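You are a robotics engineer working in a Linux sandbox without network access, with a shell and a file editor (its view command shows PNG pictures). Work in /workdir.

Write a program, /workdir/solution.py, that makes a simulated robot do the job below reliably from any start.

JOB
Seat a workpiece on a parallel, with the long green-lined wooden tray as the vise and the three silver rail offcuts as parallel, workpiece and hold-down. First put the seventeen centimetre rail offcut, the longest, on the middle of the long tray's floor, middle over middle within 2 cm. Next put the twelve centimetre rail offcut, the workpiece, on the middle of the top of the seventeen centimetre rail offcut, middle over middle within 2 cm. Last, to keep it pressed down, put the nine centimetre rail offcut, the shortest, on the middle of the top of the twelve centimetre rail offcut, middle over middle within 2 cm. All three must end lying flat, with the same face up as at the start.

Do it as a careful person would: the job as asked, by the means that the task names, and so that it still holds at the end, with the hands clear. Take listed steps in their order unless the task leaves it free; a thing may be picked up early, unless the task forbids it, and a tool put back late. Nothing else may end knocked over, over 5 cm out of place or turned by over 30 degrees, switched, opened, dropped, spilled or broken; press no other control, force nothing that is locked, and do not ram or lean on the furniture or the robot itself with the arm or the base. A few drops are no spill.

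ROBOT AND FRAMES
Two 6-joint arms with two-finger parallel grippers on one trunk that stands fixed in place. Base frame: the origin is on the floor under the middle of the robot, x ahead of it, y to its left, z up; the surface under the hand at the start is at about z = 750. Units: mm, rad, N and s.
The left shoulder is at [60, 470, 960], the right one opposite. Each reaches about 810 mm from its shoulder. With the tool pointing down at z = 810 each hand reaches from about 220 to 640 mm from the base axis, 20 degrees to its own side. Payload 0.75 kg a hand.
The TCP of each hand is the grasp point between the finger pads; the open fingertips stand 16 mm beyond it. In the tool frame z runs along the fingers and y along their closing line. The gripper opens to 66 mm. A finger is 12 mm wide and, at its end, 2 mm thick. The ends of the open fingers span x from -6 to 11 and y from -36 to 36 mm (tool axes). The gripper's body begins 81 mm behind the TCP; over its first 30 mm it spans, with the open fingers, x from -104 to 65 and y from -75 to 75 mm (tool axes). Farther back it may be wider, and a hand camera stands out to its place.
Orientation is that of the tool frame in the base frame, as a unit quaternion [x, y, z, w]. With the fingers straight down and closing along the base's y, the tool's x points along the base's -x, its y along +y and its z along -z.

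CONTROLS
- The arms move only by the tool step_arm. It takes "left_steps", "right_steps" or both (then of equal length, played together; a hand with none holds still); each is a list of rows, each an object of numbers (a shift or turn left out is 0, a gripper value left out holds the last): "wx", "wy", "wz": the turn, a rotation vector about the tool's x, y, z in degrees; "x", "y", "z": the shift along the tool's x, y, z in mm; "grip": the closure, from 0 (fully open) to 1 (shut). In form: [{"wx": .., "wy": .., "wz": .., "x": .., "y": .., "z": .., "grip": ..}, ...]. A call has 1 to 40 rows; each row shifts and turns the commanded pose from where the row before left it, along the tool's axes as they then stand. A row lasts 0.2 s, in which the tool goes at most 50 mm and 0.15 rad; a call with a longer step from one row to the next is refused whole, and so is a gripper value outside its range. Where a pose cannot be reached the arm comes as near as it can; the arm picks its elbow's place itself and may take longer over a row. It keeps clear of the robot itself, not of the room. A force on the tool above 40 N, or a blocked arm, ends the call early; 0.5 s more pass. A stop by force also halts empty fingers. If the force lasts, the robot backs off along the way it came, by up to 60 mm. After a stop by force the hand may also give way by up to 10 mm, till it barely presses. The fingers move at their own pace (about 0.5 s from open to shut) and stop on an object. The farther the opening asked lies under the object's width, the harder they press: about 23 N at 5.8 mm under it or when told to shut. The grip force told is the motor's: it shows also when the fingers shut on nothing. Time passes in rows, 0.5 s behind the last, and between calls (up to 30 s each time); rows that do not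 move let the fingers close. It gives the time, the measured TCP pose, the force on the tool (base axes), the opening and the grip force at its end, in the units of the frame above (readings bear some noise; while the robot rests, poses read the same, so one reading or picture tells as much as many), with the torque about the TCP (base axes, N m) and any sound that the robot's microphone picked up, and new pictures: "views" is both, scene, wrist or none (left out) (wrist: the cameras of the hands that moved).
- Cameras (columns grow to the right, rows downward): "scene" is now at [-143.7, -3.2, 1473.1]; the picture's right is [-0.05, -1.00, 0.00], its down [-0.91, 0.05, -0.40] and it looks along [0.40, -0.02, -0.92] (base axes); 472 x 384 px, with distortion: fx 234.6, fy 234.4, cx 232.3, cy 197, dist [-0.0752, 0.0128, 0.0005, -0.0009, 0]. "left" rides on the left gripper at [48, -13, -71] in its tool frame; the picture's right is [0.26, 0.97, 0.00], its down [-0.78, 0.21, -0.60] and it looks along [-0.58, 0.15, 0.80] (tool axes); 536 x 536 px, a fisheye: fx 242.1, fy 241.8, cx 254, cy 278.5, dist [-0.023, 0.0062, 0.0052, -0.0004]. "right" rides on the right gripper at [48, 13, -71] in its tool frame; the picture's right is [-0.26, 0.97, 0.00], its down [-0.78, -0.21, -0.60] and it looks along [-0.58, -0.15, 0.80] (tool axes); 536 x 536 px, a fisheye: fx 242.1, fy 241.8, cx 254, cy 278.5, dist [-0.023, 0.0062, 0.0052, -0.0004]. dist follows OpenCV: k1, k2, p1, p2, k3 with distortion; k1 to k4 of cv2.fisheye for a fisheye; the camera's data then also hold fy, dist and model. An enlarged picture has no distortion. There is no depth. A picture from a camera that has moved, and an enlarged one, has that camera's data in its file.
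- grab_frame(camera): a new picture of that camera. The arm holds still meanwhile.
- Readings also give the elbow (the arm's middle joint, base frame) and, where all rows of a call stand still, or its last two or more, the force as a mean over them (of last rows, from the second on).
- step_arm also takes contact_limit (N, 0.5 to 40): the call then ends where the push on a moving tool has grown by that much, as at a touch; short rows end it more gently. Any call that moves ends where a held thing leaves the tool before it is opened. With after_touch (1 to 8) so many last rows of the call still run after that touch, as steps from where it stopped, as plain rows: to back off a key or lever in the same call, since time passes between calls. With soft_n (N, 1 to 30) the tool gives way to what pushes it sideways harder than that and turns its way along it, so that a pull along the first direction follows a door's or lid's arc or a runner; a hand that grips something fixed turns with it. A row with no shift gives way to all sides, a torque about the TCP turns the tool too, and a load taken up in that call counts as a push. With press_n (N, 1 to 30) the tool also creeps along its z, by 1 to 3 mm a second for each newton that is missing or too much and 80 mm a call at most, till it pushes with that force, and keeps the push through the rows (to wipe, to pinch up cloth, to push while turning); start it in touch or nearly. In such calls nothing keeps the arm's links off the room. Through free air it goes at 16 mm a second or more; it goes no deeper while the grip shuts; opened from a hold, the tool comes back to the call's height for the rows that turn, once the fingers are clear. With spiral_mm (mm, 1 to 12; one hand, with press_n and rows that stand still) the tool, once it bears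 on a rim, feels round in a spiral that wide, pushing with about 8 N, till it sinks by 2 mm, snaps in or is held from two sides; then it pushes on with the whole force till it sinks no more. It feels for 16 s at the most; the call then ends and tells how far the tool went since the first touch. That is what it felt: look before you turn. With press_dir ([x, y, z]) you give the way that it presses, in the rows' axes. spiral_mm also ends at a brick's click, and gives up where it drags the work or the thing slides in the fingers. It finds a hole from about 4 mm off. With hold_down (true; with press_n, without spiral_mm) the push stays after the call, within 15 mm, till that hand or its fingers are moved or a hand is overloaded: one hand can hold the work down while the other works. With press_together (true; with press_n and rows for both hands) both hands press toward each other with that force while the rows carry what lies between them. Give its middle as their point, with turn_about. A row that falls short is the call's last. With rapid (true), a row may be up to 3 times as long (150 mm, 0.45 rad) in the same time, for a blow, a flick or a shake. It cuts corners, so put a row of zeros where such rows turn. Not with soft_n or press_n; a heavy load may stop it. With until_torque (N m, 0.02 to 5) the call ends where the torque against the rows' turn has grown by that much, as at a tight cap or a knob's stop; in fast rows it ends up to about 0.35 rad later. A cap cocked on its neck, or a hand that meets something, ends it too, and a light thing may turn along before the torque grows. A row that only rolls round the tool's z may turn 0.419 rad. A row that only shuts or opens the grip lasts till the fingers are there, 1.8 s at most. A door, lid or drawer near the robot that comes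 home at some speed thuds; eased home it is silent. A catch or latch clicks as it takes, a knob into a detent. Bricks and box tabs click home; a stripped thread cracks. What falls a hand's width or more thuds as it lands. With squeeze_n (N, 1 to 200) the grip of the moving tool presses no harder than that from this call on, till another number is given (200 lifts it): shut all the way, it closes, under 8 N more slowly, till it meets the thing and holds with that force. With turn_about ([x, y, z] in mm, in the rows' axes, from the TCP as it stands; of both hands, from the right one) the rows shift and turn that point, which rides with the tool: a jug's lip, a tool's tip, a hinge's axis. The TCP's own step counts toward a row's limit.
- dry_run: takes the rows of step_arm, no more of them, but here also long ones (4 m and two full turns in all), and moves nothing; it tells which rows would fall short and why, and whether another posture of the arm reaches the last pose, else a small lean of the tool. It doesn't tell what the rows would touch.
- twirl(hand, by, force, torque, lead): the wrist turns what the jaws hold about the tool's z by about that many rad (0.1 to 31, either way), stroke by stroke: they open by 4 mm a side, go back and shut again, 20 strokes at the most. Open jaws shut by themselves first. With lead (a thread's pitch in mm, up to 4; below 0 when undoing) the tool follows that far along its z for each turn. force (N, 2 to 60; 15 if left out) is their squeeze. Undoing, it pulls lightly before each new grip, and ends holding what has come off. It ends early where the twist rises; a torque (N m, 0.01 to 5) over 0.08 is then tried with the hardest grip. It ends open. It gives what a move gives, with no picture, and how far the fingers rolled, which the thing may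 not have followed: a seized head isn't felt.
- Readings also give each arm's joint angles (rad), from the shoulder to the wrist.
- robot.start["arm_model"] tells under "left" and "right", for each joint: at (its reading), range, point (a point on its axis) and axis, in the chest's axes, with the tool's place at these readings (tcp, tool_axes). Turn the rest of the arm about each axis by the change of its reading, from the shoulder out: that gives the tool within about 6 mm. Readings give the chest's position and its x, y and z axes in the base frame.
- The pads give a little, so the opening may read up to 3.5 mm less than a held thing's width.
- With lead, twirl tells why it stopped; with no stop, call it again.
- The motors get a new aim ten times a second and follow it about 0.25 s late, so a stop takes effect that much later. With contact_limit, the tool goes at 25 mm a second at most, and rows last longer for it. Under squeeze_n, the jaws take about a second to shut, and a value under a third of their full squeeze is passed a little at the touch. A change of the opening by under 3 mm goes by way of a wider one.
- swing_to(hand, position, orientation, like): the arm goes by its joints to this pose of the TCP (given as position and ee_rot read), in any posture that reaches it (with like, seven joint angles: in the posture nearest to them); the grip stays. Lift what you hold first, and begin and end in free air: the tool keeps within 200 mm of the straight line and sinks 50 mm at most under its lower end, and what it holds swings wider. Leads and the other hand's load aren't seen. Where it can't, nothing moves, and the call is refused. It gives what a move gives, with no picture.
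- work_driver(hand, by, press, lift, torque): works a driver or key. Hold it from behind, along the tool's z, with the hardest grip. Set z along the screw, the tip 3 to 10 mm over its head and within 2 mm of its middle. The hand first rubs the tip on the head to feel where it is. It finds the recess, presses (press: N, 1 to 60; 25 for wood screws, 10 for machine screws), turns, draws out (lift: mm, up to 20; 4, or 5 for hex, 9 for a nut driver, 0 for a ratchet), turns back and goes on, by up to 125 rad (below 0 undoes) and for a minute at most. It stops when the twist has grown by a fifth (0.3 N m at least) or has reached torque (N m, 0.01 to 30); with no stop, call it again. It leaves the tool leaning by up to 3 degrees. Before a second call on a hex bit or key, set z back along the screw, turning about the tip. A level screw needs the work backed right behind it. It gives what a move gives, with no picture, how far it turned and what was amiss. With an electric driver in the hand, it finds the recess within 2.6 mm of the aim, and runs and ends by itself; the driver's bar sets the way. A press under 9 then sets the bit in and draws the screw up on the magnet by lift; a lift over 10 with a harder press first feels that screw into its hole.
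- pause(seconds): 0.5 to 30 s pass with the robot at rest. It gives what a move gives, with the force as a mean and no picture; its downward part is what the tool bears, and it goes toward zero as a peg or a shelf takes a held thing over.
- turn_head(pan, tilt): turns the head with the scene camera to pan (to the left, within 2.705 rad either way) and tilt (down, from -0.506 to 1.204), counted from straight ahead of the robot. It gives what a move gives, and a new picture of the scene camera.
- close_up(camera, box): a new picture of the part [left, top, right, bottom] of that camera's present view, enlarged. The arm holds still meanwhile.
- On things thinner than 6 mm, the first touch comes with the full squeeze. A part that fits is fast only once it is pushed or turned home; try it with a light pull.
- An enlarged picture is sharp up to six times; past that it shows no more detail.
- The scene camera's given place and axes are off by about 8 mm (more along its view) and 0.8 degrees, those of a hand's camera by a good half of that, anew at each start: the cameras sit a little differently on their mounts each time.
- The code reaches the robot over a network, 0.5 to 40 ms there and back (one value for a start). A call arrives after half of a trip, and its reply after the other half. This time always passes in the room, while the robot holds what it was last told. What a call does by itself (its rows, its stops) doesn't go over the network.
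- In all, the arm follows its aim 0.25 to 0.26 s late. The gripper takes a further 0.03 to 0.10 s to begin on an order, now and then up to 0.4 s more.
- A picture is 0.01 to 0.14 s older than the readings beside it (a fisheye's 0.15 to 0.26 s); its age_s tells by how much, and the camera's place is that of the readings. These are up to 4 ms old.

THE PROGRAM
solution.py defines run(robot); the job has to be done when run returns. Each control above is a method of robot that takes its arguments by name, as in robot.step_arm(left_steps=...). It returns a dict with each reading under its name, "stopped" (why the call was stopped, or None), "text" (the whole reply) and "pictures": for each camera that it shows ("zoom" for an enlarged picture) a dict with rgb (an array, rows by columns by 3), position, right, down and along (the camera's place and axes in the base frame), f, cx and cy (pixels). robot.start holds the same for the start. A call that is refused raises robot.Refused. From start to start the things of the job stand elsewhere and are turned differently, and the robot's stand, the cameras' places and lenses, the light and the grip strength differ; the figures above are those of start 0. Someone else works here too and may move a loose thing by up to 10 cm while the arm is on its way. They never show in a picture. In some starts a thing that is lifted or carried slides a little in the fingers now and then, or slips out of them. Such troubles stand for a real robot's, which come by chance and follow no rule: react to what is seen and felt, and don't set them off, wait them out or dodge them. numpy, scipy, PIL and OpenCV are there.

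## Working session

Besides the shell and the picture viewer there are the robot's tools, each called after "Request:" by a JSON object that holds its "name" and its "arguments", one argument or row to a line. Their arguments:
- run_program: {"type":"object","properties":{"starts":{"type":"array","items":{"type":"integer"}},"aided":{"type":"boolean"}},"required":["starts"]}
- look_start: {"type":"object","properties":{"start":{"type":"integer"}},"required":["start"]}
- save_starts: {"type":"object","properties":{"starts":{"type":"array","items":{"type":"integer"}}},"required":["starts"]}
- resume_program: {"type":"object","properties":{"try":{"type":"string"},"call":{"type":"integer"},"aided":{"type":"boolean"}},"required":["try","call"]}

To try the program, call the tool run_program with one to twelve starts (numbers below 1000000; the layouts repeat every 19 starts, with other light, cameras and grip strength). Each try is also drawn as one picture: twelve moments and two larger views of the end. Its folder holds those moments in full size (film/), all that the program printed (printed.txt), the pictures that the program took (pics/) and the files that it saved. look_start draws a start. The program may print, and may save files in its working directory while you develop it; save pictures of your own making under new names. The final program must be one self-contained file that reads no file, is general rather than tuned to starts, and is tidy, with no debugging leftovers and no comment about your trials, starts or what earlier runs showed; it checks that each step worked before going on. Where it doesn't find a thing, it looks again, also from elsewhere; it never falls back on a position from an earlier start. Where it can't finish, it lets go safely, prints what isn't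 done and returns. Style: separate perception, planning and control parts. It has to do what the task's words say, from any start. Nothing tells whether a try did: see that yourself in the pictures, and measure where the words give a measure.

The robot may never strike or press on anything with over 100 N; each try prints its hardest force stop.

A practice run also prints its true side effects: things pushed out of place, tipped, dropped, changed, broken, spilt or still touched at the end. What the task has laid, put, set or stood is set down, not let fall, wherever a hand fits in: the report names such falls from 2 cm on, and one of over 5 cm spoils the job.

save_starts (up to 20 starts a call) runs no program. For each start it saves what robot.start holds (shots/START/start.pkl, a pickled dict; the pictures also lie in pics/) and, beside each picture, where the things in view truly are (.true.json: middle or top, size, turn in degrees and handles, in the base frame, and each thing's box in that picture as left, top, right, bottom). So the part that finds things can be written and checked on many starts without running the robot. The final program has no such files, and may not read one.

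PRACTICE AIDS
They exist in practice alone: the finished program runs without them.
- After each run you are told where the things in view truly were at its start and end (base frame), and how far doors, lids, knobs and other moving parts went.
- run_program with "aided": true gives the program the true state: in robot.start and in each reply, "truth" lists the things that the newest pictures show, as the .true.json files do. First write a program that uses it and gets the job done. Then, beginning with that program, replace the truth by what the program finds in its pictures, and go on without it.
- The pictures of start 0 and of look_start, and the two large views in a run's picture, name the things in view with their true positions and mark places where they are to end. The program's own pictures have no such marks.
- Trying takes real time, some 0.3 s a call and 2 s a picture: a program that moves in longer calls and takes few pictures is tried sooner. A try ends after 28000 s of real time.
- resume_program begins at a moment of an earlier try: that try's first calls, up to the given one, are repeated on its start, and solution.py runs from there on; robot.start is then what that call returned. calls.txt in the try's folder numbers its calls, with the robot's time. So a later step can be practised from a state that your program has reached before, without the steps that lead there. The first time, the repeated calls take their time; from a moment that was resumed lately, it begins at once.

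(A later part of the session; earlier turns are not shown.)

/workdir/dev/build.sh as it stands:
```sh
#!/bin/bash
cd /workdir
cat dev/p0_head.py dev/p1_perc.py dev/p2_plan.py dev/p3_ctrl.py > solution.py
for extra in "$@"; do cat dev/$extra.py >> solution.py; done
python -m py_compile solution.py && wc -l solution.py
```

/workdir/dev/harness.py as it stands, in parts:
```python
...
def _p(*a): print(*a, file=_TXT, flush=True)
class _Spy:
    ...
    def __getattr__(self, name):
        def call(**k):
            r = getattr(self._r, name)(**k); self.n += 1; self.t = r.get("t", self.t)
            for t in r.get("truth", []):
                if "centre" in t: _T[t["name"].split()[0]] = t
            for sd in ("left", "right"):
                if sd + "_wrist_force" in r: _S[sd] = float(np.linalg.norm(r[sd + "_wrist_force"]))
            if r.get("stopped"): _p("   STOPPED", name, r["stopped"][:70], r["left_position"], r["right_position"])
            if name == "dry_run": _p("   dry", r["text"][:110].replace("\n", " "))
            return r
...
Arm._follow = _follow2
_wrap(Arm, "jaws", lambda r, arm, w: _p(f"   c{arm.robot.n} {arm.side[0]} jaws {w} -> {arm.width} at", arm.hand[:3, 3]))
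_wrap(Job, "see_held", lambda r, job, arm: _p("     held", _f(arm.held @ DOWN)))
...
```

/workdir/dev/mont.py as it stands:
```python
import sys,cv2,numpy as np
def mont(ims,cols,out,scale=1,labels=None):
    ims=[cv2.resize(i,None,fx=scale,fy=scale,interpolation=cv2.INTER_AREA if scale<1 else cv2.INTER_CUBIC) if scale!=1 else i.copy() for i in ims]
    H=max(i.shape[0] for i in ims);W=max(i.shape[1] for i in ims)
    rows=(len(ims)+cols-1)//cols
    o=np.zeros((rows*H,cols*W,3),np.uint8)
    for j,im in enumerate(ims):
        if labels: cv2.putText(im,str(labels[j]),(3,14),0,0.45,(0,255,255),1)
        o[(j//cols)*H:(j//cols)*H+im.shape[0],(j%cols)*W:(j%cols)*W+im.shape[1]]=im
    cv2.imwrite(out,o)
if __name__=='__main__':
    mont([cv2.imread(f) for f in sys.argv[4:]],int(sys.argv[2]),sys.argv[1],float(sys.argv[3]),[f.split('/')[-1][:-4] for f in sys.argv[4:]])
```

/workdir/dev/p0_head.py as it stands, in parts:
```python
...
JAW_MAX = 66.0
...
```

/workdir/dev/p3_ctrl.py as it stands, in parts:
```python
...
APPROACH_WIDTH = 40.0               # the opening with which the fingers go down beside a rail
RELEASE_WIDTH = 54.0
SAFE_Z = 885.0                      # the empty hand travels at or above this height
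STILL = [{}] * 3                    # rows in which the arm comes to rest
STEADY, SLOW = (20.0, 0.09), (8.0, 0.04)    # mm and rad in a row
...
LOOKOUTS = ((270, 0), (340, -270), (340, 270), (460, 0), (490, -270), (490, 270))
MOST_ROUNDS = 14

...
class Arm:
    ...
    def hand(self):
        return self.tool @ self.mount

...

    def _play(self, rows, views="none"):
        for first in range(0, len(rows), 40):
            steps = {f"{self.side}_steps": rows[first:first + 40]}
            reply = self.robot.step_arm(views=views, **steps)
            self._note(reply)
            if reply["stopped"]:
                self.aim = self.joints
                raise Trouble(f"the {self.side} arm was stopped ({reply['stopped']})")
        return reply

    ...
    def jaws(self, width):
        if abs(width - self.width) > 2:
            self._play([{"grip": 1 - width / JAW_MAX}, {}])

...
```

```bash
cd /workdir/dev && python - <<'E'
def sub(f,a,b):
    s=open(f).read();assert s.count(a)==1,(f,a,s.count(a));open(f,'w').write(s.replace(a,b))
sub('p3_ctrl.py','''RELEASE_WIDTH = 54.0
''','''RELEASE_WIDTH = 54.0
SQUEEZE = 7.0                       # N; ample for a rail, and too little to flick one that slips
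''')
sub('p3_ctrl.py','''    def _play(self, rows, views="none"):
''','''    def _play(self, rows, views="none", **options):
''')
sub('p3_ctrl.py','self.robot.step_arm(views=views, **steps)','self.robot.step_arm(views=views, **steps, **options)')
sub('p3_ctrl.py','self._play([{"grip": 1 - width / JAW_MAX}, {}])','self._play([{"grip": 1 - width / JAW_MAX}, {}], squeeze_n=SQUEEZE)')
sub('p3_ctrl.py','MOST_ROUNDS = 14','MOST_ROUNDS = 20')
sub('harness.py','''jaws {w} -> {arm.width} at", arm.hand[:3, 3]))''','''jaws {w} -> {arm.width} N{_S.get('grip' + arm.side)} at", arm.hand[:3, 3]))''')
sub('harness.py','''            if r.get("stopped"): _p(''','''                _S["grip" + sd] = r.get(sd + "_finger_force")
            if r.get("stopped"): _p(''')
E
./build.sh harness
```

```text
1481 solution.py
```

Request:
{"name": "run_program", "arguments": {
  "starts": [21,22,24,25,15,13],
  "aided": true
}}

```text
start 21: the program ran to its end; ended at 320 s after 196 calls; force stops 0; side effects: none; picture: runs/019_start21/film.png
truly, at the start (base frame, mm): seventeen centimetre rail offcut middle [323.0, -74.0, 763.0], turned 0.0 degrees; capture tray top [491.0, -25.0, 755.0], turned -2.0 degrees; twelve centimetre rail offcut middle [404.0, -244.0, 763.0], turned -90.0 degrees; nine centimetre rail offcut middle [432.0, 181.0, 763.0], turned -90.0 degrees; capture tray middle [491.0, -25.0, 758.0], turned -2.0 degrees; sponge middle [600.0, 215.0, 766.0]; eraser middle [565.0, -185.0, 756.0], turned -15.0 degrees; weighing tray middle [480.0, 370.0, 758.0], turned -90.0 degrees; score card middle [610.0, -90.0, 750.0], turned -86.0 degrees; clock rocker middle [619.0, -320.0, 813.0], turned to -6.0 degrees (shut -6.0, open 6.0); kitchen scale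 tare button middle [614.0, 315.0, 769.0], slid to -0.0 (shut 0.0, open 2.0); chess clock middle [613.0, -320.0, 779.0], turned -90.0 degrees; rubber stamp middle [720.0, 40.0, 789.0], turned -80.0 degrees
truly, at the end (base frame, mm): seventeen centimetre rail offcut middle [492.0, -28.0, 768.0], turned -2.0 degrees; capture tray top [491.0, -25.0, 755.0], turned -2.0 degrees; twelve centimetre rail offcut middle [492.0, -29.0, 793.0], turned 178.0 degrees; nine centimetre rail offcut middle [493.0, -31.0, 818.0], turned 178.0 degrees; weighing tray middle [480.0, 370.0, 758.0], turned -90.0 degrees; clock power switch middle [571.0, -385.0, 772.0], slid to 14.0 (shut 0.0, open 14.0); clock rocker middle [619.0, -320.0, 813.0], turned to -6.0 degrees (shut -6.0, open 6.0); chess clock middle [613.0, -320.0, 779.0], turned -90.0 degrees; kitchen scale tare button middle [614.0, 315.0, 769.0], slid to -0.0 (shut 0.0, open 2.0); eraser middle [565.0, -185.0, 756.0], turned -15.0 degrees; sponge middle [600.0, 215.0, 766.0]; battery lid middle [660.0, -320.0, 778.0], turned to -0.0 degrees (shut 0.0, open 88.0)
truly, parts that move: clock rocker turns from -6 (shut) to 6 (open) degrees: -6 at the start, -6 to -6 on the way, -6 at the end; kitchen scale tare button slides from 0 (shut) to 2 (open) mm: -0 at the start, -0 to -0 on the way, -0 at the end; battery lid turns from 0 (shut) to 88 (open) degrees: -0 at the start, -0 to -0 on the way, -0 at the end; clock start button slides from 0 (shut) to 3 (open) mm: -0 at the start, -0 to -0 on the way, -0 at the end; clock minutes button slides from 0 (shut) to 3 (open) mm: -0 at the start, -0 to -0 on the way, -0 at the end; clock power switch slides from 0 (shut) to 14 (open) mm: 14 at the start, 14 to 14 on the way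, 14 at the end; clock reset button slides from 0 (shut) to 3 (open) mm: -0 at the start, -0 to -0 on the way, -0 at the end; battery lid catch slides from 0 (shut) to 9 (open) mm: 0 at the start, 0 to 0 on the way, 0 at the end
Setback: the rail is not seen under the hand.
Setback: the left arm was stopped (stopped in row 4 (left hand): the held thing left the tool; the commanded pose is now the measured one).
The three rails are stacked in the middle of the tray.
Not confirmed: that a rail which fell has the same face up; its faces look alike.
170r20 120r20 90l0relay 90l0relay 90l0relay 90r20 calls 196 pics 62 t 320 real 483

start 22: the program ran to its end; ended at 246 s after 150 calls; force stops 0; side effects: none; picture: runs/019_start22/film.png
truly, at the start (base frame, mm): seventeen centimetre rail offcut middle [253.0, 27.0, 763.0], turned 0.0 degrees; capture tray top [376.0, -114.0, 755.0], turned -6.0 degrees; twelve centimetre rail offcut middle [263.0, -292.0, 763.0], turned -90.0 degrees; nine centimetre rail offcut middle [412.0, 327.0, 763.0], turned -90.0 degrees; clock rocker middle [569.0, -270.0, 813.0], turned to -6.0 degrees (shut -6.0, open 6.0); clock reset button middle [521.0, -287.0, 771.0], slid to -0.0 (shut 0.0, open 3.0); clock start button middle [521.0, -248.0, 771.0], slid to -0.0 (shut 0.0, open 3.0); clock power switch middle [521.0, -335.0, 772.0], slid to 14.0 (shut 0.0, open 14.0); clock minutes button middle [521.0, -209.0, 771.0], slid to -0.0 (shut 0.0, open 3.0); chess clock middle [563.0, -270.0, 779.0], turned -90.0 degrees; battery lid middle [610.0, -270.0, 778.0], turned to -0.0 degrees (shut 0.0, open 88.0); battery lid catch middle [616.0, -308.0, 781.0], slid to 0.0 (shut 0.0, open 9.0); eraser middle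 [515.0, -135.0, 756.0], turned -15.0 degrees; capture tray middle [376.0, -114.0, 758.0], turned -6.0 degrees; score card middle [560.0, -40.0, 750.0], turned -86.0 degrees; sponge middle [550.0, 265.0, 766.0]
truly, at the end (base frame, mm): seventeen centimetre rail offcut middle [377.0, -111.0, 768.0], turned -6.0 degrees; capture tray top [376.0, -114.0, 755.0], turned -6.0 degrees; twelve centimetre rail offcut middle [376.0, -111.0, 793.0], turned -6.0 degrees; nine centimetre rail offcut middle [378.0, -110.0, 818.0], turned 175.0 degrees; weighing tray middle [430.0, 420.0, 758.0], turned -90.0 degrees; clock rocker middle [569.0, -270.0, 813.0], turned to -6.0 degrees (shut -6.0, open 6.0); kitchen scale tare button middle [564.0, 365.0, 769.0], slid to -0.0 (shut 0.0, open 2.0); sponge middle [550.0, 265.0, 766.0]; chess clock middle [563.0, -270.0, 779.0], turned -90.0 degrees; capture tray middle [376.0, -114.0, 758.0], turned -6.0 degrees; black king middle [608.0, -563.0, 834.0], turned -96.0 degrees; battery lid middle [610.0, -270.0, 778.0], turned to -0.0 degrees (shut 0.0, open 88.0); eraser middle [515.0, -135.0, 756.0], turned -15.0 degrees; black pawn middle [663.0, -512.0, 813.0], turned -90.0 degrees; kitchen scale middle [650.0, 420.0, 759.0], turned -90.0 degrees
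truly, parts that move: clock rocker turns from -6 (shut) to 6 (open) degrees: -6 at the start, -6 to -6 on the way, -6 at the end; clock reset button slides from 0 (shut) to 3 (open) mm: -0 at the start, -0 to -0 on the way, -0 at the end; clock start button slides from 0 (shut) to 3 (open) mm: -0 at the start, -0 to -0 on the way, -0 at the end; clock power switch slides from 0 (shut) to 14 (open) mm: 14 at the start, 14 to 14 on the way, 14 at the end; clock minutes button slides from 0 (shut) to 3 (open) mm: -0 at the start, -0 to -0 on the way, -0 at the end; battery lid turns from 0 (shut) to 88 (open) degrees: -0 at the start, -0 to -0 on the way, -0 at the end; battery lid catch slides from 0 (shut) to 9 (open) mm: 0 at the start, 0 to 0 on the way, 0 at the end; kitchen scale tare button slides from 0 (shut) to 2 (open) mm: -0 at the start, -0 to -0 on the way, -0 at the end
The three rails are stacked in the middle of the tray.
170r0 120r0 90l0relay 90r0 calls 150 pics 42 t 246 real 393

start 24: the program ran to its end; ended at 320 s after 190 calls; force stops 0; side effects: none; picture: runs/019_start24/film.png
truly, at the start (base frame, mm): seventeen centimetre rail offcut middle [257.0, -127.0, 763.0], turned 0.0 degrees; capture tray top [380.0, -8.0, 755.0], turned -176.0 degrees; twelve centimetre rail offcut middle [317.0, -301.0, 763.0], turned -90.0 degrees; nine centimetre rail offcut middle [307.0, 242.0, 763.0], turned -90.0 degrees; clock minutes button middle [521.0, -259.0, 771.0], slid to -0.0 (shut 0.0, open 3.0); capture tray middle [380.0, -8.0, 758.0], turned -176.0 degrees; clock start button middle [521.0, -298.0, 771.0], slid to -0.0 (shut 0.0, open 3.0); clock rocker middle [569.0, -320.0, 813.0], turned to -6.0 degrees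 (shut -6.0, open 6.0); eraser middle [515.0, -185.0, 756.0], turned -15.0 degrees; clock reset button middle [521.0, -337.0, 771.0], slid to -0.0 (shut 0.0, open 3.0); clock power switch middle [521.0, -385.0, 772.0], slid to 14.0 (shut 0.0, open 14.0); chess clock middle [563.0, -320.0, 779.0], turned -90.0 degrees; sponge middle [550.0, 215.0, 766.0]; battery lid middle [610.0, -320.0, 778.0], turned to -0.0 degrees (shut 0.0, open 88.0); score card middle [560.0, -90.0, 750.0], turned -86.0 degrees; weighing tray middle [430.0, 370.0, 758.0], turned -90.0 degrees
truly, at the end (base frame, mm): seventeen centimetre rail offcut middle [380.0, -5.0, 768.0], turned 4.0 degrees; capture tray top [379.0, -8.0, 755.0], turned -176.0 degrees; twelve centimetre rail offcut middle [382.0, -4.0, 793.0], turned -177.0 degrees; nine centimetre rail offcut middle [382.0, -5.0, 818.0], turned -177.0 degrees; weighing tray middle [430.0, 370.0, 758.0], turned -90.0 degrees; clock rocker middle [569.0, -320.0, 813.0], turned to -6.0 degrees (shut -6.0, open 6.0); clock start button middle [521.0, -298.0, 771.0], slid to -0.0 (shut 0.0, open 3.0); clock minutes button middle [521.0, -259.0, 771.0], slid to -0.0 (shut 0.0, open 3.0); kitchen scale tare button middle [564.0, 315.0, 769.0], slid to -0.0 (shut 0.0, open 2.0); chess clock middle [563.0, -320.0, 779.0], turned -90.0 degrees; sponge middle [550.0, 215.0, 766.0]; battery lid middle [610.0, -320.0, 778.0], turned to -0.0 degrees (shut 0.0, open 88.0); eraser middle [515.0, -185.0, 756.0], turned -15.0 degrees; black king middle [608.0, -613.0, 834.0], turned -96.0 degrees; kitchen scale middle [650.0, 370.0, 759.0], turned -90.0 degrees
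truly, parts that move: clock minutes button slides from 0 (shut) to 3 (open) mm: -0 at the start, -0 to -0 on the way, -0 at the end; clock start button slides from 0 (shut) to 3 (open) mm: -0 at the start, -0 to -0 on the way, -0 at the end; clock rocker turns from -6 (shut) to 6 (open) degrees: -6 at the start, -6 to -6 on the way, -6 at the end; clock reset button slides from 0 (shut) to 3 (open) mm: -0 at the start, -0 to -0 on the way, -0 at the end; clock power switch slides from 0 (shut) to 14 (open) mm: 14 at the start, 14 to 14 on the way, 14 at the end; battery lid turns from 0 (shut) to 88 (open) degrees: -0 at the start, -0 to -0 on the way, -0 at the end; kitchen scale tare button slides from 0 (shut) to 2 (open) mm: -0 at the start, -0 to -0 on the way, -0 at the end; battery lid catch slides from 0 (shut) to 9 (open) mm: 0 at the start, 0 to 0 on the way, 0 at the end
Setback: the right arm was stopped (stopped in row 5 (right hand): the held thing left the tool; the commanded pose is now the measured one).
Setback: the right arm was stopped (stopped in row 5 (right hand): the held thing left the tool; the commanded pose is now the measured one).
Setback: the right arm was stopped (stopped in row 12 (right hand): the held thing left the tool; the commanded pose is now the measured one).
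The three rails are stacked in the middle of the tray.
Not confirmed: that a rail which fell has the same face up; its faces look alike.
170r0 170r0 170r5 170r5 120r5 90l5 calls 190 pics 53 t 320 real 477

start 25: the program ran to its end; ended at 323 s after 195 calls; force stops 0; side effects: none; picture: runs/019_start25/film.png
truly, at the start (base frame, mm): seventeen centimetre rail offcut middle [283.0, -133.0, 763.0], turned 0.0 degrees; capture tray top [386.0, -120.0, 755.0], turned 6.0 degrees; twelve centimetre rail offcut middle [370.0, -307.0, 763.0], turned -90.0 degrees; nine centimetre rail offcut middle [378.0, 134.0, 763.0], turned -90.0 degrees; clock start button middle [521.0, -298.0, 771.0], slid to -0.0 (shut 0.0, open 3.0); clock reset button middle [521.0, -337.0, 771.0], slid to -0.0 (shut 0.0, open 3.0); clock minutes button middle [521.0, -259.0, 771.0], slid to -0.0 (shut 0.0, open 3.0); clock rocker middle [569.0, -320.0, 813.0], turned to -6.0 degrees (shut -6.0, open 6.0); clock power switch middle [521.0, -385.0, 772.0], slid to 14.0 (shut 0.0, open 14.0); capture tray middle [386.0, -120.0, 758.0], turned 6.0 degrees; chess clock middle [563.0, -320.0, 779.0], turned -90.0 degrees; eraser middle [515.0, -185.0, 756.0], turned -15.0 degrees; sponge middle [550.0, 215.0, 766.0]; score card middle [560.0, -90.0, 750.0], turned -86.0 degrees; rubber stamp middle [670.0, 40.0, 789.0], turned -80.0 degrees; pencil middle [635.0, -90.0, 754.0], turned -96.0 degrees
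truly, at the end (base frame, mm): seventeen centimetre rail offcut middle [389.0, -119.0, 768.0], turned 5.0 degrees; capture tray top [386.0, -120.0, 755.0], turned 5.0 degrees; twelve centimetre rail offcut middle [377.0, -121.0, 793.0], turned 5.0 degrees; nine centimetre rail offcut middle [383.0, -120.0, 818.0], turned -174.0 degrees; weighing tray middle [430.0, 370.0, 758.0], turned -90.0 degrees; clock rocker middle [569.0, -320.0, 813.0], turned to -6.0 degrees (shut -6.0, open 6.0); chess clock middle [563.0, -320.0, 779.0], turned -90.0 degrees; kitchen scale tare button middle [564.0, 315.0, 769.0], slid to -0.0 (shut 0.0, open 2.0); capture tray middle [386.0, -120.0, 758.0], turned 5.0 degrees; battery lid middle [610.0, -320.0, 778.0], turned to -0.0 degrees (shut 0.0, open 88.0); sponge middle [550.0, 215.0, 766.0]; eraser middle [515.0, -185.0, 756.0], turned -15.0 degrees; black king middle [608.0, -613.0, 834.0], turned -96.0 degrees; kitchen scale middle [650.0, 370.0, 759.0], turned -90.0 degrees
truly, parts that move: clock start button slides from 0 (shut) to 3 (open) mm: -0 at the start, -0 to -0 on the way, -0 at the end; clock reset button slides from 0 (shut) to 3 (open) mm: -0 at the start, -0 to -0 on the way, -0 at the end; clock minutes button slides from 0 (shut) to 3 (open) mm: -0 at the start, -0 to -0 on the way, -0 at the end; clock rocker turns from -6 (shut) to 6 (open) degrees: -6 at the start, -6 to -6 on the way, -6 at the end; clock power switch slides from 0 (shut) to 14 (open) mm: 14 at the start, 14 to 14 on the way, 14 at the end; battery lid turns from 0 (shut) to 88 (open) degrees: -0 at the start, -0 to -0 on the way, -0 at the end; battery lid catch slides from 0 (shut) to 9 (open) mm: 0 at the start, 0 to 0 on the way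, 0 at the end; kitchen scale tare button slides from 0 (shut) to 2 (open) mm: -0 at the start, -0 to -0 on the way, -0 at the end
Setback: the rail is not seen under the hand.
Setback: the 90 mm rail is not on its seat.
The three rails are stacked in the middle of the tray.
170r0 170r0 120r0 90l0relay 90r0 90r0 calls 195 pics 59 t 323 real 500

start 15: the program ran to its end; ended at 186 s after 110 calls; force stops 0; side effects: none; picture: runs/019_start15/film.png
truly, at the start (base frame, mm): seventeen centimetre rail offcut middle [274.0, 26.0, 763.0], turned 0.0 degrees; capture tray top [379.0, 26.0, 755.0], turned -7.0 degrees; twelve centimetre rail offcut middle [274.0, -198.0, 763.0], turned -90.0 degrees; nine centimetre rail offcut middle [284.0, 243.0, 763.0], turned -90.0 degrees; capture tray middle [379.0, 26.0, 758.0], turned -7.0 degrees; clock rocker middle [569.0, -220.0, 813.0], turned to -6.0 degrees (shut -6.0, open 6.0); clock reset button middle [521.0, -237.0, 771.0], slid to -0.0 (shut 0.0, open 3.0); eraser middle [515.0, -85.0, 756.0], turned -15.0 degrees; clock power switch middle [521.0, -285.0, 772.0], slid to 14.0 (shut 0.0, open 14.0); chess clock middle [563.0, -220.0, 779.0], turned -90.0 degrees; battery lid middle [610.0, -220.0, 778.0], turned to -0.0 degrees (shut 0.0, open 88.0); score card middle [560.0, 10.0, 750.0], turned -86.0 degrees; sponge middle [550.0, 315.0, 766.0]; rubber stamp middle [670.0, 140.0, 789.0], turned -80.0 degrees; pencil middle [635.0, 10.0, 754.0], turned -96.0 degrees
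truly, at the end (base frame, mm): seventeen centimetre rail offcut middle [381.0, 24.0, 768.0], turned -6.0 degrees; capture tray top [379.0, 26.0, 755.0], turned -7.0 degrees; twelve centimetre rail offcut middle [382.0, 25.0, 793.0], turned -7.0 degrees; nine centimetre rail offcut middle [381.0, 24.0, 818.0], turned 173.0 degrees; weighing tray middle [430.0, 470.0, 758.0], turned -90.0 degrees; kitchen scale tare button middle [564.0, 415.0, 769.0], slid to -0.0 (shut 0.0, open 2.0); sponge middle [550.0, 315.0, 766.0]; clock rocker middle [569.0, -220.0, 813.0], turned to -6.0 degrees (shut -6.0, open 6.0); black king middle [608.0, -513.0, 834.0], turned -96.0 degrees; chess clock middle [563.0, -220.0, 779.0], turned -90.0 degrees; black pawn middle [663.0, -462.0, 813.0], turned -90.0 degrees; kitchen scale middle [650.0, 470.0, 759.0], turned -90.0 degrees
truly, parts that move: clock rocker turns from -6 (shut) to 6 (open) degrees: -6 at the start, -6 to -6 on the way, -6 at the end; clock reset button slides from 0 (shut) to 3 (open) mm: -0 at the start, -0 to -0 on the way, -0 at the end; clock power switch slides from 0 (shut) to 14 (open) mm: 14 at the start, 14 to 14 on the way, 14 at the end; battery lid turns from 0 (shut) to 88 (open) degrees: -0 at the start, -0 to -0 on the way, -0 at the end; kitchen scale tare button slides from 0 (shut) to 2 (open) mm: -0 at the start, -0 to -0 on the way, -0 at the end; clock start button slides from 0 (shut) to 3 (open) mm: -0 at the start, -0 to -0 on the way, -0 at the end; clock minutes button slides from 0 (shut) to 3 (open) mm: -0 at the start, -0 to -0 on the way, -0 at the end; battery lid catch slides from 0 (shut) to 9 (open) mm: 0 at the start, 0 to 0 on the way, 0 at the end
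The three rails are stacked in the middle of the tray.
170l0 120r10 90l5 calls 110 pics 31 t 186 real 290

start 13: the program ran to its end; ended at 206 s after 124 calls; force stops 0; side effects: none; picture: runs/019_start13/film.png
truly, at the start (base frame, mm): seventeen centimetre rail offcut middle [336.0, -73.0, 763.0], turned 0.0 degrees; capture tray top [435.0, 20.0, 755.0], turned -176.0 degrees; twelve centimetre rail offcut middle [307.0, -211.0, 763.0], turned -90.0 degrees; nine centimetre rail offcut middle [412.0, 352.0, 763.0], turned -90.0 degrees; capture tray middle [435.0, 20.0, 758.0], turned -176.0 degrees; clock minutes button middle [571.0, -159.0, 771.0], slid to -0.0 (shut 0.0, open 3.0); eraser middle [565.0, -85.0, 756.0], turned -15.0 degrees; clock rocker middle [619.0, -220.0, 813.0], turned to -6.0 degrees (shut -6.0, open 6.0); chess clock middle [613.0, -220.0, 779.0], turned -90.0 degrees; score card middle [610.0, 10.0, 750.0], turned -86.0 degrees; sponge middle [600.0, 315.0, 766.0]
truly, at the end (base frame, mm): seventeen centimetre rail offcut middle [435.0, 20.0, 768.0], turned 4.0 degrees; capture tray top [435.0, 20.0, 755.0], turned -176.0 degrees; twelve centimetre rail offcut middle [436.0, 19.0, 793.0], turned -176.0 degrees; nine centimetre rail offcut middle [435.0, 16.0, 818.0], turned -177.0 degrees; weighing tray middle [480.0, 470.0, 758.0], turned -90.0 degrees; sponge middle [600.0, 315.0, 766.0]; kitchen scale tare button middle [614.0, 415.0, 769.0], slid to -0.0 (shut 0.0, open 2.0); clock reset button middle [571.0, -237.0, 771.0], slid to -0.0 (shut 0.0, open 3.0); clock start button middle [571.0, -198.0, 771.0], slid to -0.0 (shut 0.0, open 3.0); clock rocker middle [619.0, -220.0, 813.0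], turned to -6.0 degrees (shut -6.0, open 6.0); black king middle [658.0, -513.0, 834.0], turned -96.0 degrees; chess clock middle [613.0, -220.0, 779.0], turned -90.0 degrees; clock minutes button middle [571.0, -159.0, 771.0], slid to -0.0 (shut 0.0, open 3.0)
truly, parts that move: clock minutes button slides from 0 (shut) to 3 (open) mm: -0 at the start, -0 to -0 on the way, -0 at the end; clock rocker turns from -6 (shut) to 6 (open) degrees: -6 at the start, -6 to -6 on the way, -6 at the end; clock power switch slides from 0 (shut) to 14 (open) mm: 14 at the start, 14 to 14 on the way, 14 at the end; clock reset button slides from 0 (shut) to 3 (open) mm: -0 at the start, -0 to -0 on the way, -0 at the end; clock start button slides from 0 (shut) to 3 (open) mm: -0 at the start, -0 to -0 on the way, -0 at the end; kitchen scale tare button slides from 0 (shut) to 2 (open) mm: -0 at the start, -0 to -0 on the way, -0 at the end; battery lid turns from 0 (shut) to 88 (open) degrees: -0 at the start, -0 to -0 on the way, -0 at the end; ink pad lid turns from 0 (shut) to 130 (open) degrees: -0 at the start, -0 to -0 on the way, -0 at the end
The three rails are stacked in the middle of the tray.
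170l15 120r15 90l10 calls 124 pics 35 t 206 real 330
```

```bash
cd /workdir/runs; cat > ../dev/ev.sh <<'E'
#!/bin/bash
# ev.sh RUN PATTERN B A : trace context, shortened
grep -B$3 -A$4 "$2" /workdir/runs/$1/trace.txt | grep -v "dry\|fingers \[" | sed 's/err \[.*w\([0-9.]*\) el.*/w\1/; s/stopped in row/row/; s/: the held thing left the tool; the comma*//; s/\.0,/,/g; s/\.0\]/]/g; s/  */ /g' | cut -c1-150
E
chmod +x ../dev/ev.sh; for r in 019_start21 019_start24; do echo == $r; ../dev/ev.sh $r "STOPPED" 4 8 | grep -v "tray\|PRINT"; done; echo; ../dev/ev.sh 019_start21 "not seen" 5 6;  ../dev/ev.sh 019_start25 "not seen" 5 6;  ../dev/ev.sh 019_start25 "not on its seat" 26 8
```

```text
== 019_start21
 c112 t181 l at [394.7 266. 774.8] w40.8
 #40 find [90] 90 [390.2 265.5 766.3] h177.5 p1.2 true [394, 264, 763] -90.0
 c114 l jaws 0 -> 25.1 N7.8 at [393.5 266.5 773.3]
 c115 t186 l at [395.7 264.2 793.5] w25.1
 STOPPED step_arm row 4 (left hand)n [400.4, 264.3, 807.1] [299.8, -399.9, 1025.6]
 c118 t191 l at [396.3 262.6 934. ] w0.0
 c120 l jaws 40.0 -> 40.1 N0.1 at [ 297.2 398.1 1029.3]
 c121 t198 r at [481.5 -26.5 931.9] w40.8
 #41 trackS 90 None d None si0.00/1.0 sl0.74/1.0 fr0.88/1.0 ba0.00/1.0 true [396, 255, 763] -92.0
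 #41 trackS 120 [493.9 -19.3 792.4] h88.6 p-0.0 d [-2. 0.2 -0.1] si0.98/1.0 sl1.00/1.0 fr1.00/1.0 ba1.00/1.0 true [492, -29, 793] 178.0
 c123 r jaws 40.0 -> 40.8 N0.0 at [ 309.5 -398. 1023.8]
== 019_start24
 #8 find [170] 
 #8 trackH 170 [ 254.3 -133. 763.1] h89.2 p0.4 d [ 0.1 -0.4 0.2] si1.00/0.9 sl0.99/1.0 fr1.00/1.0 ba0.00/0.0 true [257, -127, 763] 0.0
 c22 r jaws 0 -> 25.0 N6.4 at [ 254.5 -130.6 771.3]
 c23 t37 r at [ 256.6 -128.9 791.7] w25.0
 STOPPED step_arm row 5 (right hand) [299.9, 400.6, 1025.1] [260.9, -122.9, 816.4]
 c26 t43 r at [ 257.2 -125. 936.3] w0.0
 c28 r jaws 40.0 -> 40.0 N0.1 at [ 297.9 -394.1 1025.9]
 c29 t50 r at [378.5 0.1 935.1] w40.0
 #9 trackS 170 None d None si0.00/1.0 sl0.00/1.0 fr0.00/1.0 ba0.00/1.0 true [265, -124, 763] -4.0
 #9 find [170] 
 c31 t53 r at [340.9 4.1 953.8] w40.0
--
 #15 find [170] 
 #15 trackH 170 [ 269.6 -121.7 762.4] h-94.9 p1.3 d [0. 0.1 0.3] si1.00/0.9 sl1.00/1.0 fr1.00/1.0 ba0.00/0.0 true [265, -124, 763] -4.0
 c47 r jaws 0 -> 25.4 N9.3 at [ 271.2 -122.6 772.1]
 c48 t82 r at [ 270.6 -123.3 788.7] w25.4
 STOPPED step_arm row 5 (right hand) [299.7, 400.1, 1025.4] [265.4, -126.1, 814]
 c51 t87 r at [ 269.9 -120.3 931.6] w0.0
 c53 r jaws 40.0 -> 40.2 N0.1 at [ 298.1 -394.4 1025.6]
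 c54 t95 r at [381. -6.7 931. ] w40.2
 #16 trackS 170 None d None si0.00/1.0 sl0.00/1.0 fr0.00/1.0 ba0.00/1.0 true [266, -125, 763] -5.0
 #16 find [170] 
 c56 t98 r at [342. 6.2 952.9] w40.2
--
 c73 t123 r at [ 263.5 -130. 788.9] w25.5
 c74 t125 r at [ 263.5 -129. 811.7] w25.5
 #23 trackH 170 [ 263.3 -130.2 802.7] h85.1 p0.9 d [ 0. 0.2 -0.5] si1.00/0.5 sl0.94/1.0 fr1.00/1.0 ba0.00/0.0 true [266, -125, 803] -4.0
 held [2.3 0.2 9.2] h-0.6 p-4.0
 STOPPED step_arm row 12 (right hand) [299.7, 400.3, 1025.1] [352.2, -63.9, 804.8]
 c78 t132 r at [346.6 -73.5 948.9] w0.8
 c80 r jaws 40.0 -> 39.6 N0.0 at [ 298. -394.1 1025.6]
 c81 t139 r at [378.6 -4.2 934.4] w39.6
 #24 trackS 170 None d None si0.00/1.0 sl0.00/1.0 fr0.00/1.0 ba0.00/1.0 true [306, -83, 775] -18.0 TILT17
 #24 find [170] 
 c83 t142 r at [340.8 1.6 952.1] w39.6

PLAN 90 left pitch 0 lean 0 [426.3 185.1 766.9] h-1.2 p0.0 -> [383.9 75.2 762.5] h-92.4 p0.0
 c87 t146 l at [428.6 187.1 883.4] w40.8
 c88 t148 l at [425.8 187.3 826.1] w40.8
 #28 find [90] 
 #28 trackL 90 None d None si0.05/1.0 sl0.00/1.0 fr0.00/1.0 ba0.00/1.0 true [394, 264, 763] -90.0
PRINT Setback: the rail is not seen under the hand.
 c90 t151 l at [427.7 184.1 931. ] w40.8
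 c91 l jaws 40.0 -> 40.8 N0.0 at [ 297.8 398.7 1029.6]
 #30 find [90] 
 #31 find [90] 
 #32 find [90] 90 [381.4 267.2 777.7] h-0.7 p-0.1 true [394, 264, 763] -90.0
 c96 t160 l at [415.7 246.5 929.7] w40.8
PLAN 170 right pitch 0 lean 0 [ 277.4 -129.3 762.6] h86.7 p0.0 -> [ 382. -116.9 767.5] h92.8 p0.0
 c14 t25 r at [ 277.1 -126.9 881. ] w39.9
 c15 t27 r at [ 278.9 -126.1 825.8] w39.9
 #6 find [170] 
 #6 trackL 170 None d None si0.44/1.0 sl0.00/1.0 fr0.00/1.0 ba0.00/1.0 true [248, -86, 763] 0.0
PRINT Setback: the rail is not seen under the hand.
 c17 t30 r at [ 279.3 -126.3 924.2] w39.9
 c18 r jaws 40.0 -> 39.9 N0.1 at [ 301.6 -398.4 1026.4]
 #8 find [170, 120, 90] 170 [245.6 -79.8 765.6] h90.7 p-0.1 true [248, -86, 763] 0.0; 90 [378.4 143.6 761.2] h0.6 p0.1 true [378, 134, 763] -90.0
 #9 find [120] 120 [ 364.9 -296.6 772.2] h0.3 p-0.1 true [370, -307, 763] -90.0
 #10 find [] 
 c23 t40 r at [263.2 -44.3 930.3] w39.9
 c139 t230 r at [267.6 -35.7 810.1] w24.8
 #44 trackH 90 [267.8 -36.2 804.2] h92.1 p0.1 d [ 0.2 -0. -0.2] si1.00/0.5 sl1.00/1.0 fr1.00/0.8 ba1.00/1.0 true [269, -39, 805] -175.0
 held [ 0.7 -0. 6.2] h-0.2 p0.0
 c141 t238 r at [ 385.4 -135.7 844.3] w24.8
 #45 trackH 90 [ 385.4 -136.5 838. ] h92.9 p0.5 d [-0.3 0.2 -0.1] si1.00/0.5 sl0.95/1.0 fr1.00/0.8 ba1.00/1.0 true [386, -139, 839] -173.0
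 held [1. 0.2 6.3] h0.3 p0.4
 #45 tray [ 387.1 -117.3 755. ] h92.2 p0.0 tilt [-1.3 -0.8] rise -0.6 si1.00/0.58 en1.00/0.50 true [386, -120, 758] 6.0
 c143 t240 r at [ 386.7 -117.3 844.2] w24.8
 c144 t241 r at [ 390.2 -113.2 837.1] w24.8
 c145 t243 r at [ 388.7 -114.9 833.7] w24.8
 #46 trackH 90 [ 387.9 -117.1 832.4] h92.5 p-5.5 d [-1. 0.7 5.2] si0.78/0.4 sl0.93/1.0 fr1.00/0.8 ba0.75/1.0 true [390, -118, 829] -173.0 TILT1
 held [2. 0.9 1.1] h1.1 p-5.2
 #46 tray [ 385.8 -117.4 755. ] h92.2 p0.0 tilt [-1.5 -0.8] rise -0.6 si1.00/0.47 en1.00/0.38 true [386, -120, 758] 6.0
 c147 t245 r at [ 389. -115. 830.3] w24.8
 #47 trackH 90 [ 387.7 -117.2 829.7] h93.0 p-0.9 d [-0.1 0.4 0.5] si0.72/0.4 sl0.90/1.0 fr1.00/0.8 ba0.75/1.0 true [389, -117, 825] -173.0 TILT5
 held [2. 1.3 0.6] h1.1 p-6.1
 #47 tray [ 386.3 -117.3 755. ] h92.1 p0.0 tilt [-1.5 -0.7] rise -1.2 si1.00/0.47 en0.00/0.00 true [386, -120, 758] 6.0
 #47 stub 120 missing False d [ 0.2 0.1 -0. ] si0.38/0.1 sl1.00/0.1 fr0.00/0.0 ba1.00/1.0 len 12
 c149 t248 r at [ 389.3 -113.9 823.2] w24.8
 c150 t249 r at [ 389.3 -113.9 823.1] w24.8
 c151 t251 r at [ 389.7 -113. 823.1] w24.9
 c152 r jaws 54.0 -> 53.9 N0.0 at [ 388.6 -114.4 818. ]
 c153 t254 r at [ 388.5 -118.1 849. ] w53.9
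 c154 t255 r at [ 388.6 -122.4 889.3] w53.9
 #48 tray [ 387.8 -116. 755. ] h92.3 p0.0 tilt [-1.2 -1.1] rise -1.3 si1.00/0.87 en0.84/1.00 true [386, -120, 758] 5.0
 #48 trackS 90 None d None si0.38/1.0 sl0.48/1.0 fr1.00/1.0 ba0.12/1.0 true [375, -116, 818] -172.0
PRINT Setback: the 90 mm rail is not on its seat.
 c156 t258 r at [ 388.8 -125.1 924.4] w53.9
 c158 r jaws 40.0 -> 40.2 N0.1 at [ 299.8 -400. 1024.8]
 c159 t265 r at [416.1 -87.7 927.9] w40.2
 #49 tray [ 384.4 -116.5 755. ] h92.7 p0.0 tilt [-2.2 -0.4] rise -0.2 si1.00/0.96 en1.00/0.92 true [386, -120, 758] 5.0
 #49 trackS 90 None d None si0.48/1.0 sl0.45/1.0 fr0.62/1.0 ba0.00/1.0 true [375, -116, 818] -172.0
 #49 trackS 120 None d None si0.38/1.0 sl0.38/1.0 fr0.50/1.0 ba0.50/1.0 true [387, -119, 793] 5.0
 #49 trackS 170 None d None si0.57/1.0 sl0.35/1.0 fr0.88/1.0 ba1.00/1.0 true [387, -119, 768] 5.0
 #49 find [90] 90 [ 373.2 -112.8 816.3] h95.1 p0.9 true [375, -116, 818] -172.0
```

```bash
cd /workdir/dev && python show.py 019_start25 1.0 45 46 47 48 49; grep -A200 "the 90 mm rail is not on its seat" ../runs/019_start25/trace.txt | sed 's/err \[.*w\([0-9.]*\) el.*/w\1/; s/\.0,/,/g; s/\.0\]/]/g; s/  */ /g' | cut -c1-140 | sed -n '10,70p' | grep -v "tray\|dry"
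```

```text
 c161 t269 r at [397.5 -83.5 932.3] w40.2
 #50 find [90] 
 c163 t272 r at [395.8 -83.1 991.4] w40.2
 #51 find [90] 90 [ 372.5 -113.3 816.2] h95.4 p-0.6 true [375, -116, 818] -172.0
PLAN 90 right pitch 0 lean 0 [ 372.5 -113.3 816.2] h-84.6 p0.0 -> [ 385.8 -116.4 817.5] h-86.4 p0.0
 c166 t280 r at [ 371.1 -115.1 935.6] w40.2
 c167 t282 r at [ 373. -115.5 879.3] w40.2
 #52 find [90] 90 [ 373.8 -115.7 816.7] h95.0 p-1.7 true [375, -116, 818] -172.0
 c170 t285 r at [ 373.7 -119.6 853.4] w40.2
 #53 find [90] 90 [ 373.9 -115.7 816.5] h95.0 p-2.4 true [375, -116, 818] -172.0
 c172 t289 r at [ 372.5 -117.7 825.7] w40.2
 #54 find [90] 90 [ 373.2 -115.4 817.1] h94.9 p-1.7 true [375, -116, 818] -172.0
 c174 r jaws 0 -> 25.0 N5.9 at [ 372.1 -118. 824.2]
 c175 t294 r at [ 370.9 -118.6 842.7] w24.9
 c176 t296 r at [ 371.9 -119.2 844.1] w24.9
 #55 trackH 90 [ 370.8 -117. 836.9] h-84.8 p1.9 d [ 0.2 -1.3 -0.3] si0.86/0.5 sl1.00/1.0 fr1.00/0.9 ba1.00/1.0 true [373, -118, 838] -172.0
 held [ 2.3 -1.3 7.5] h-0.4 p1.9
 c178 t298 r at [ 385.4 -100.1 845.5] w24.9
 #56 trackH 90 [384.1 -97.6 838.3] h-86.7 p-0.3 d [0.2 0.1 0.1] si1.00/0.5 sl1.00/1.0 fr1.00/0.9 ba1.00/1.0 true [386, -99, 840] -174.0 TILT
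 held [ 2.2 -1.2 7.4] h-0.3 p1.7
 c180 t300 r at [ 385.7 -118.7 845.1] w24.9
 c181 t302 r at [ 387.2 -121.1 836.5] w24.9
 #57 trackH 90 [ 385.6 -118.6 828.5] h-86.7 p0.3 d [-0.4 -0.1 -0.3] si1.00/0.5 sl1.00/1.0 fr1.00/0.9 ba1.00/1.0 true [388, -120, 831] -174.0
 held [ 2.5 -1.3 7.7] h-0.2 p1.9
 #57 stub 120 missing False d [ 0. 0.3 -0.1] si1.00/0.2 sl1.00/0.1 fr0.00/0.0 ba1.00/1.0 len 28
 c183 t304 r at [ 387.6 -120.9 829. ] w24.9
 c184 t306 r at [ 387. -121.1 825.9] w24.9
 c185 t307 r at [ 387.8 -120.2 825.3] w24.9
 c186 t308 r at [ 389.1 -120.2 824.2] w24.9
 c187 t310 r at [ 389.5 -119.8 823.3] w25.0
 c188 t311 r at [ 389.5 -119.7 823. ] w24.9
 c189 r jaws 54.0 -> 54.4 N0.4 at [ 387.5 -119.8 820.9]
 c190 t315 r at [ 386.5 -120.7 851.6] w54.2
 c191 t316 r at [ 385.8 -122.7 893.9] w54.2
 #58 trackS 90 [ 381. -118.7 817.3] h92.0 p-0.0 d [ 1. 5.3 -0.2] si0.90/1.0 sl1.00/1.0 fr1.00/1.0 ba0.75/1.0 true [383, -120, 818] -174.0
 c193 t319 r at [ 384.2 -124.8 927.5] w54.2
 c195 r jaws 40.0 -> 40.2 N0.0 at [ 299.9 -400. 1025.5]
```

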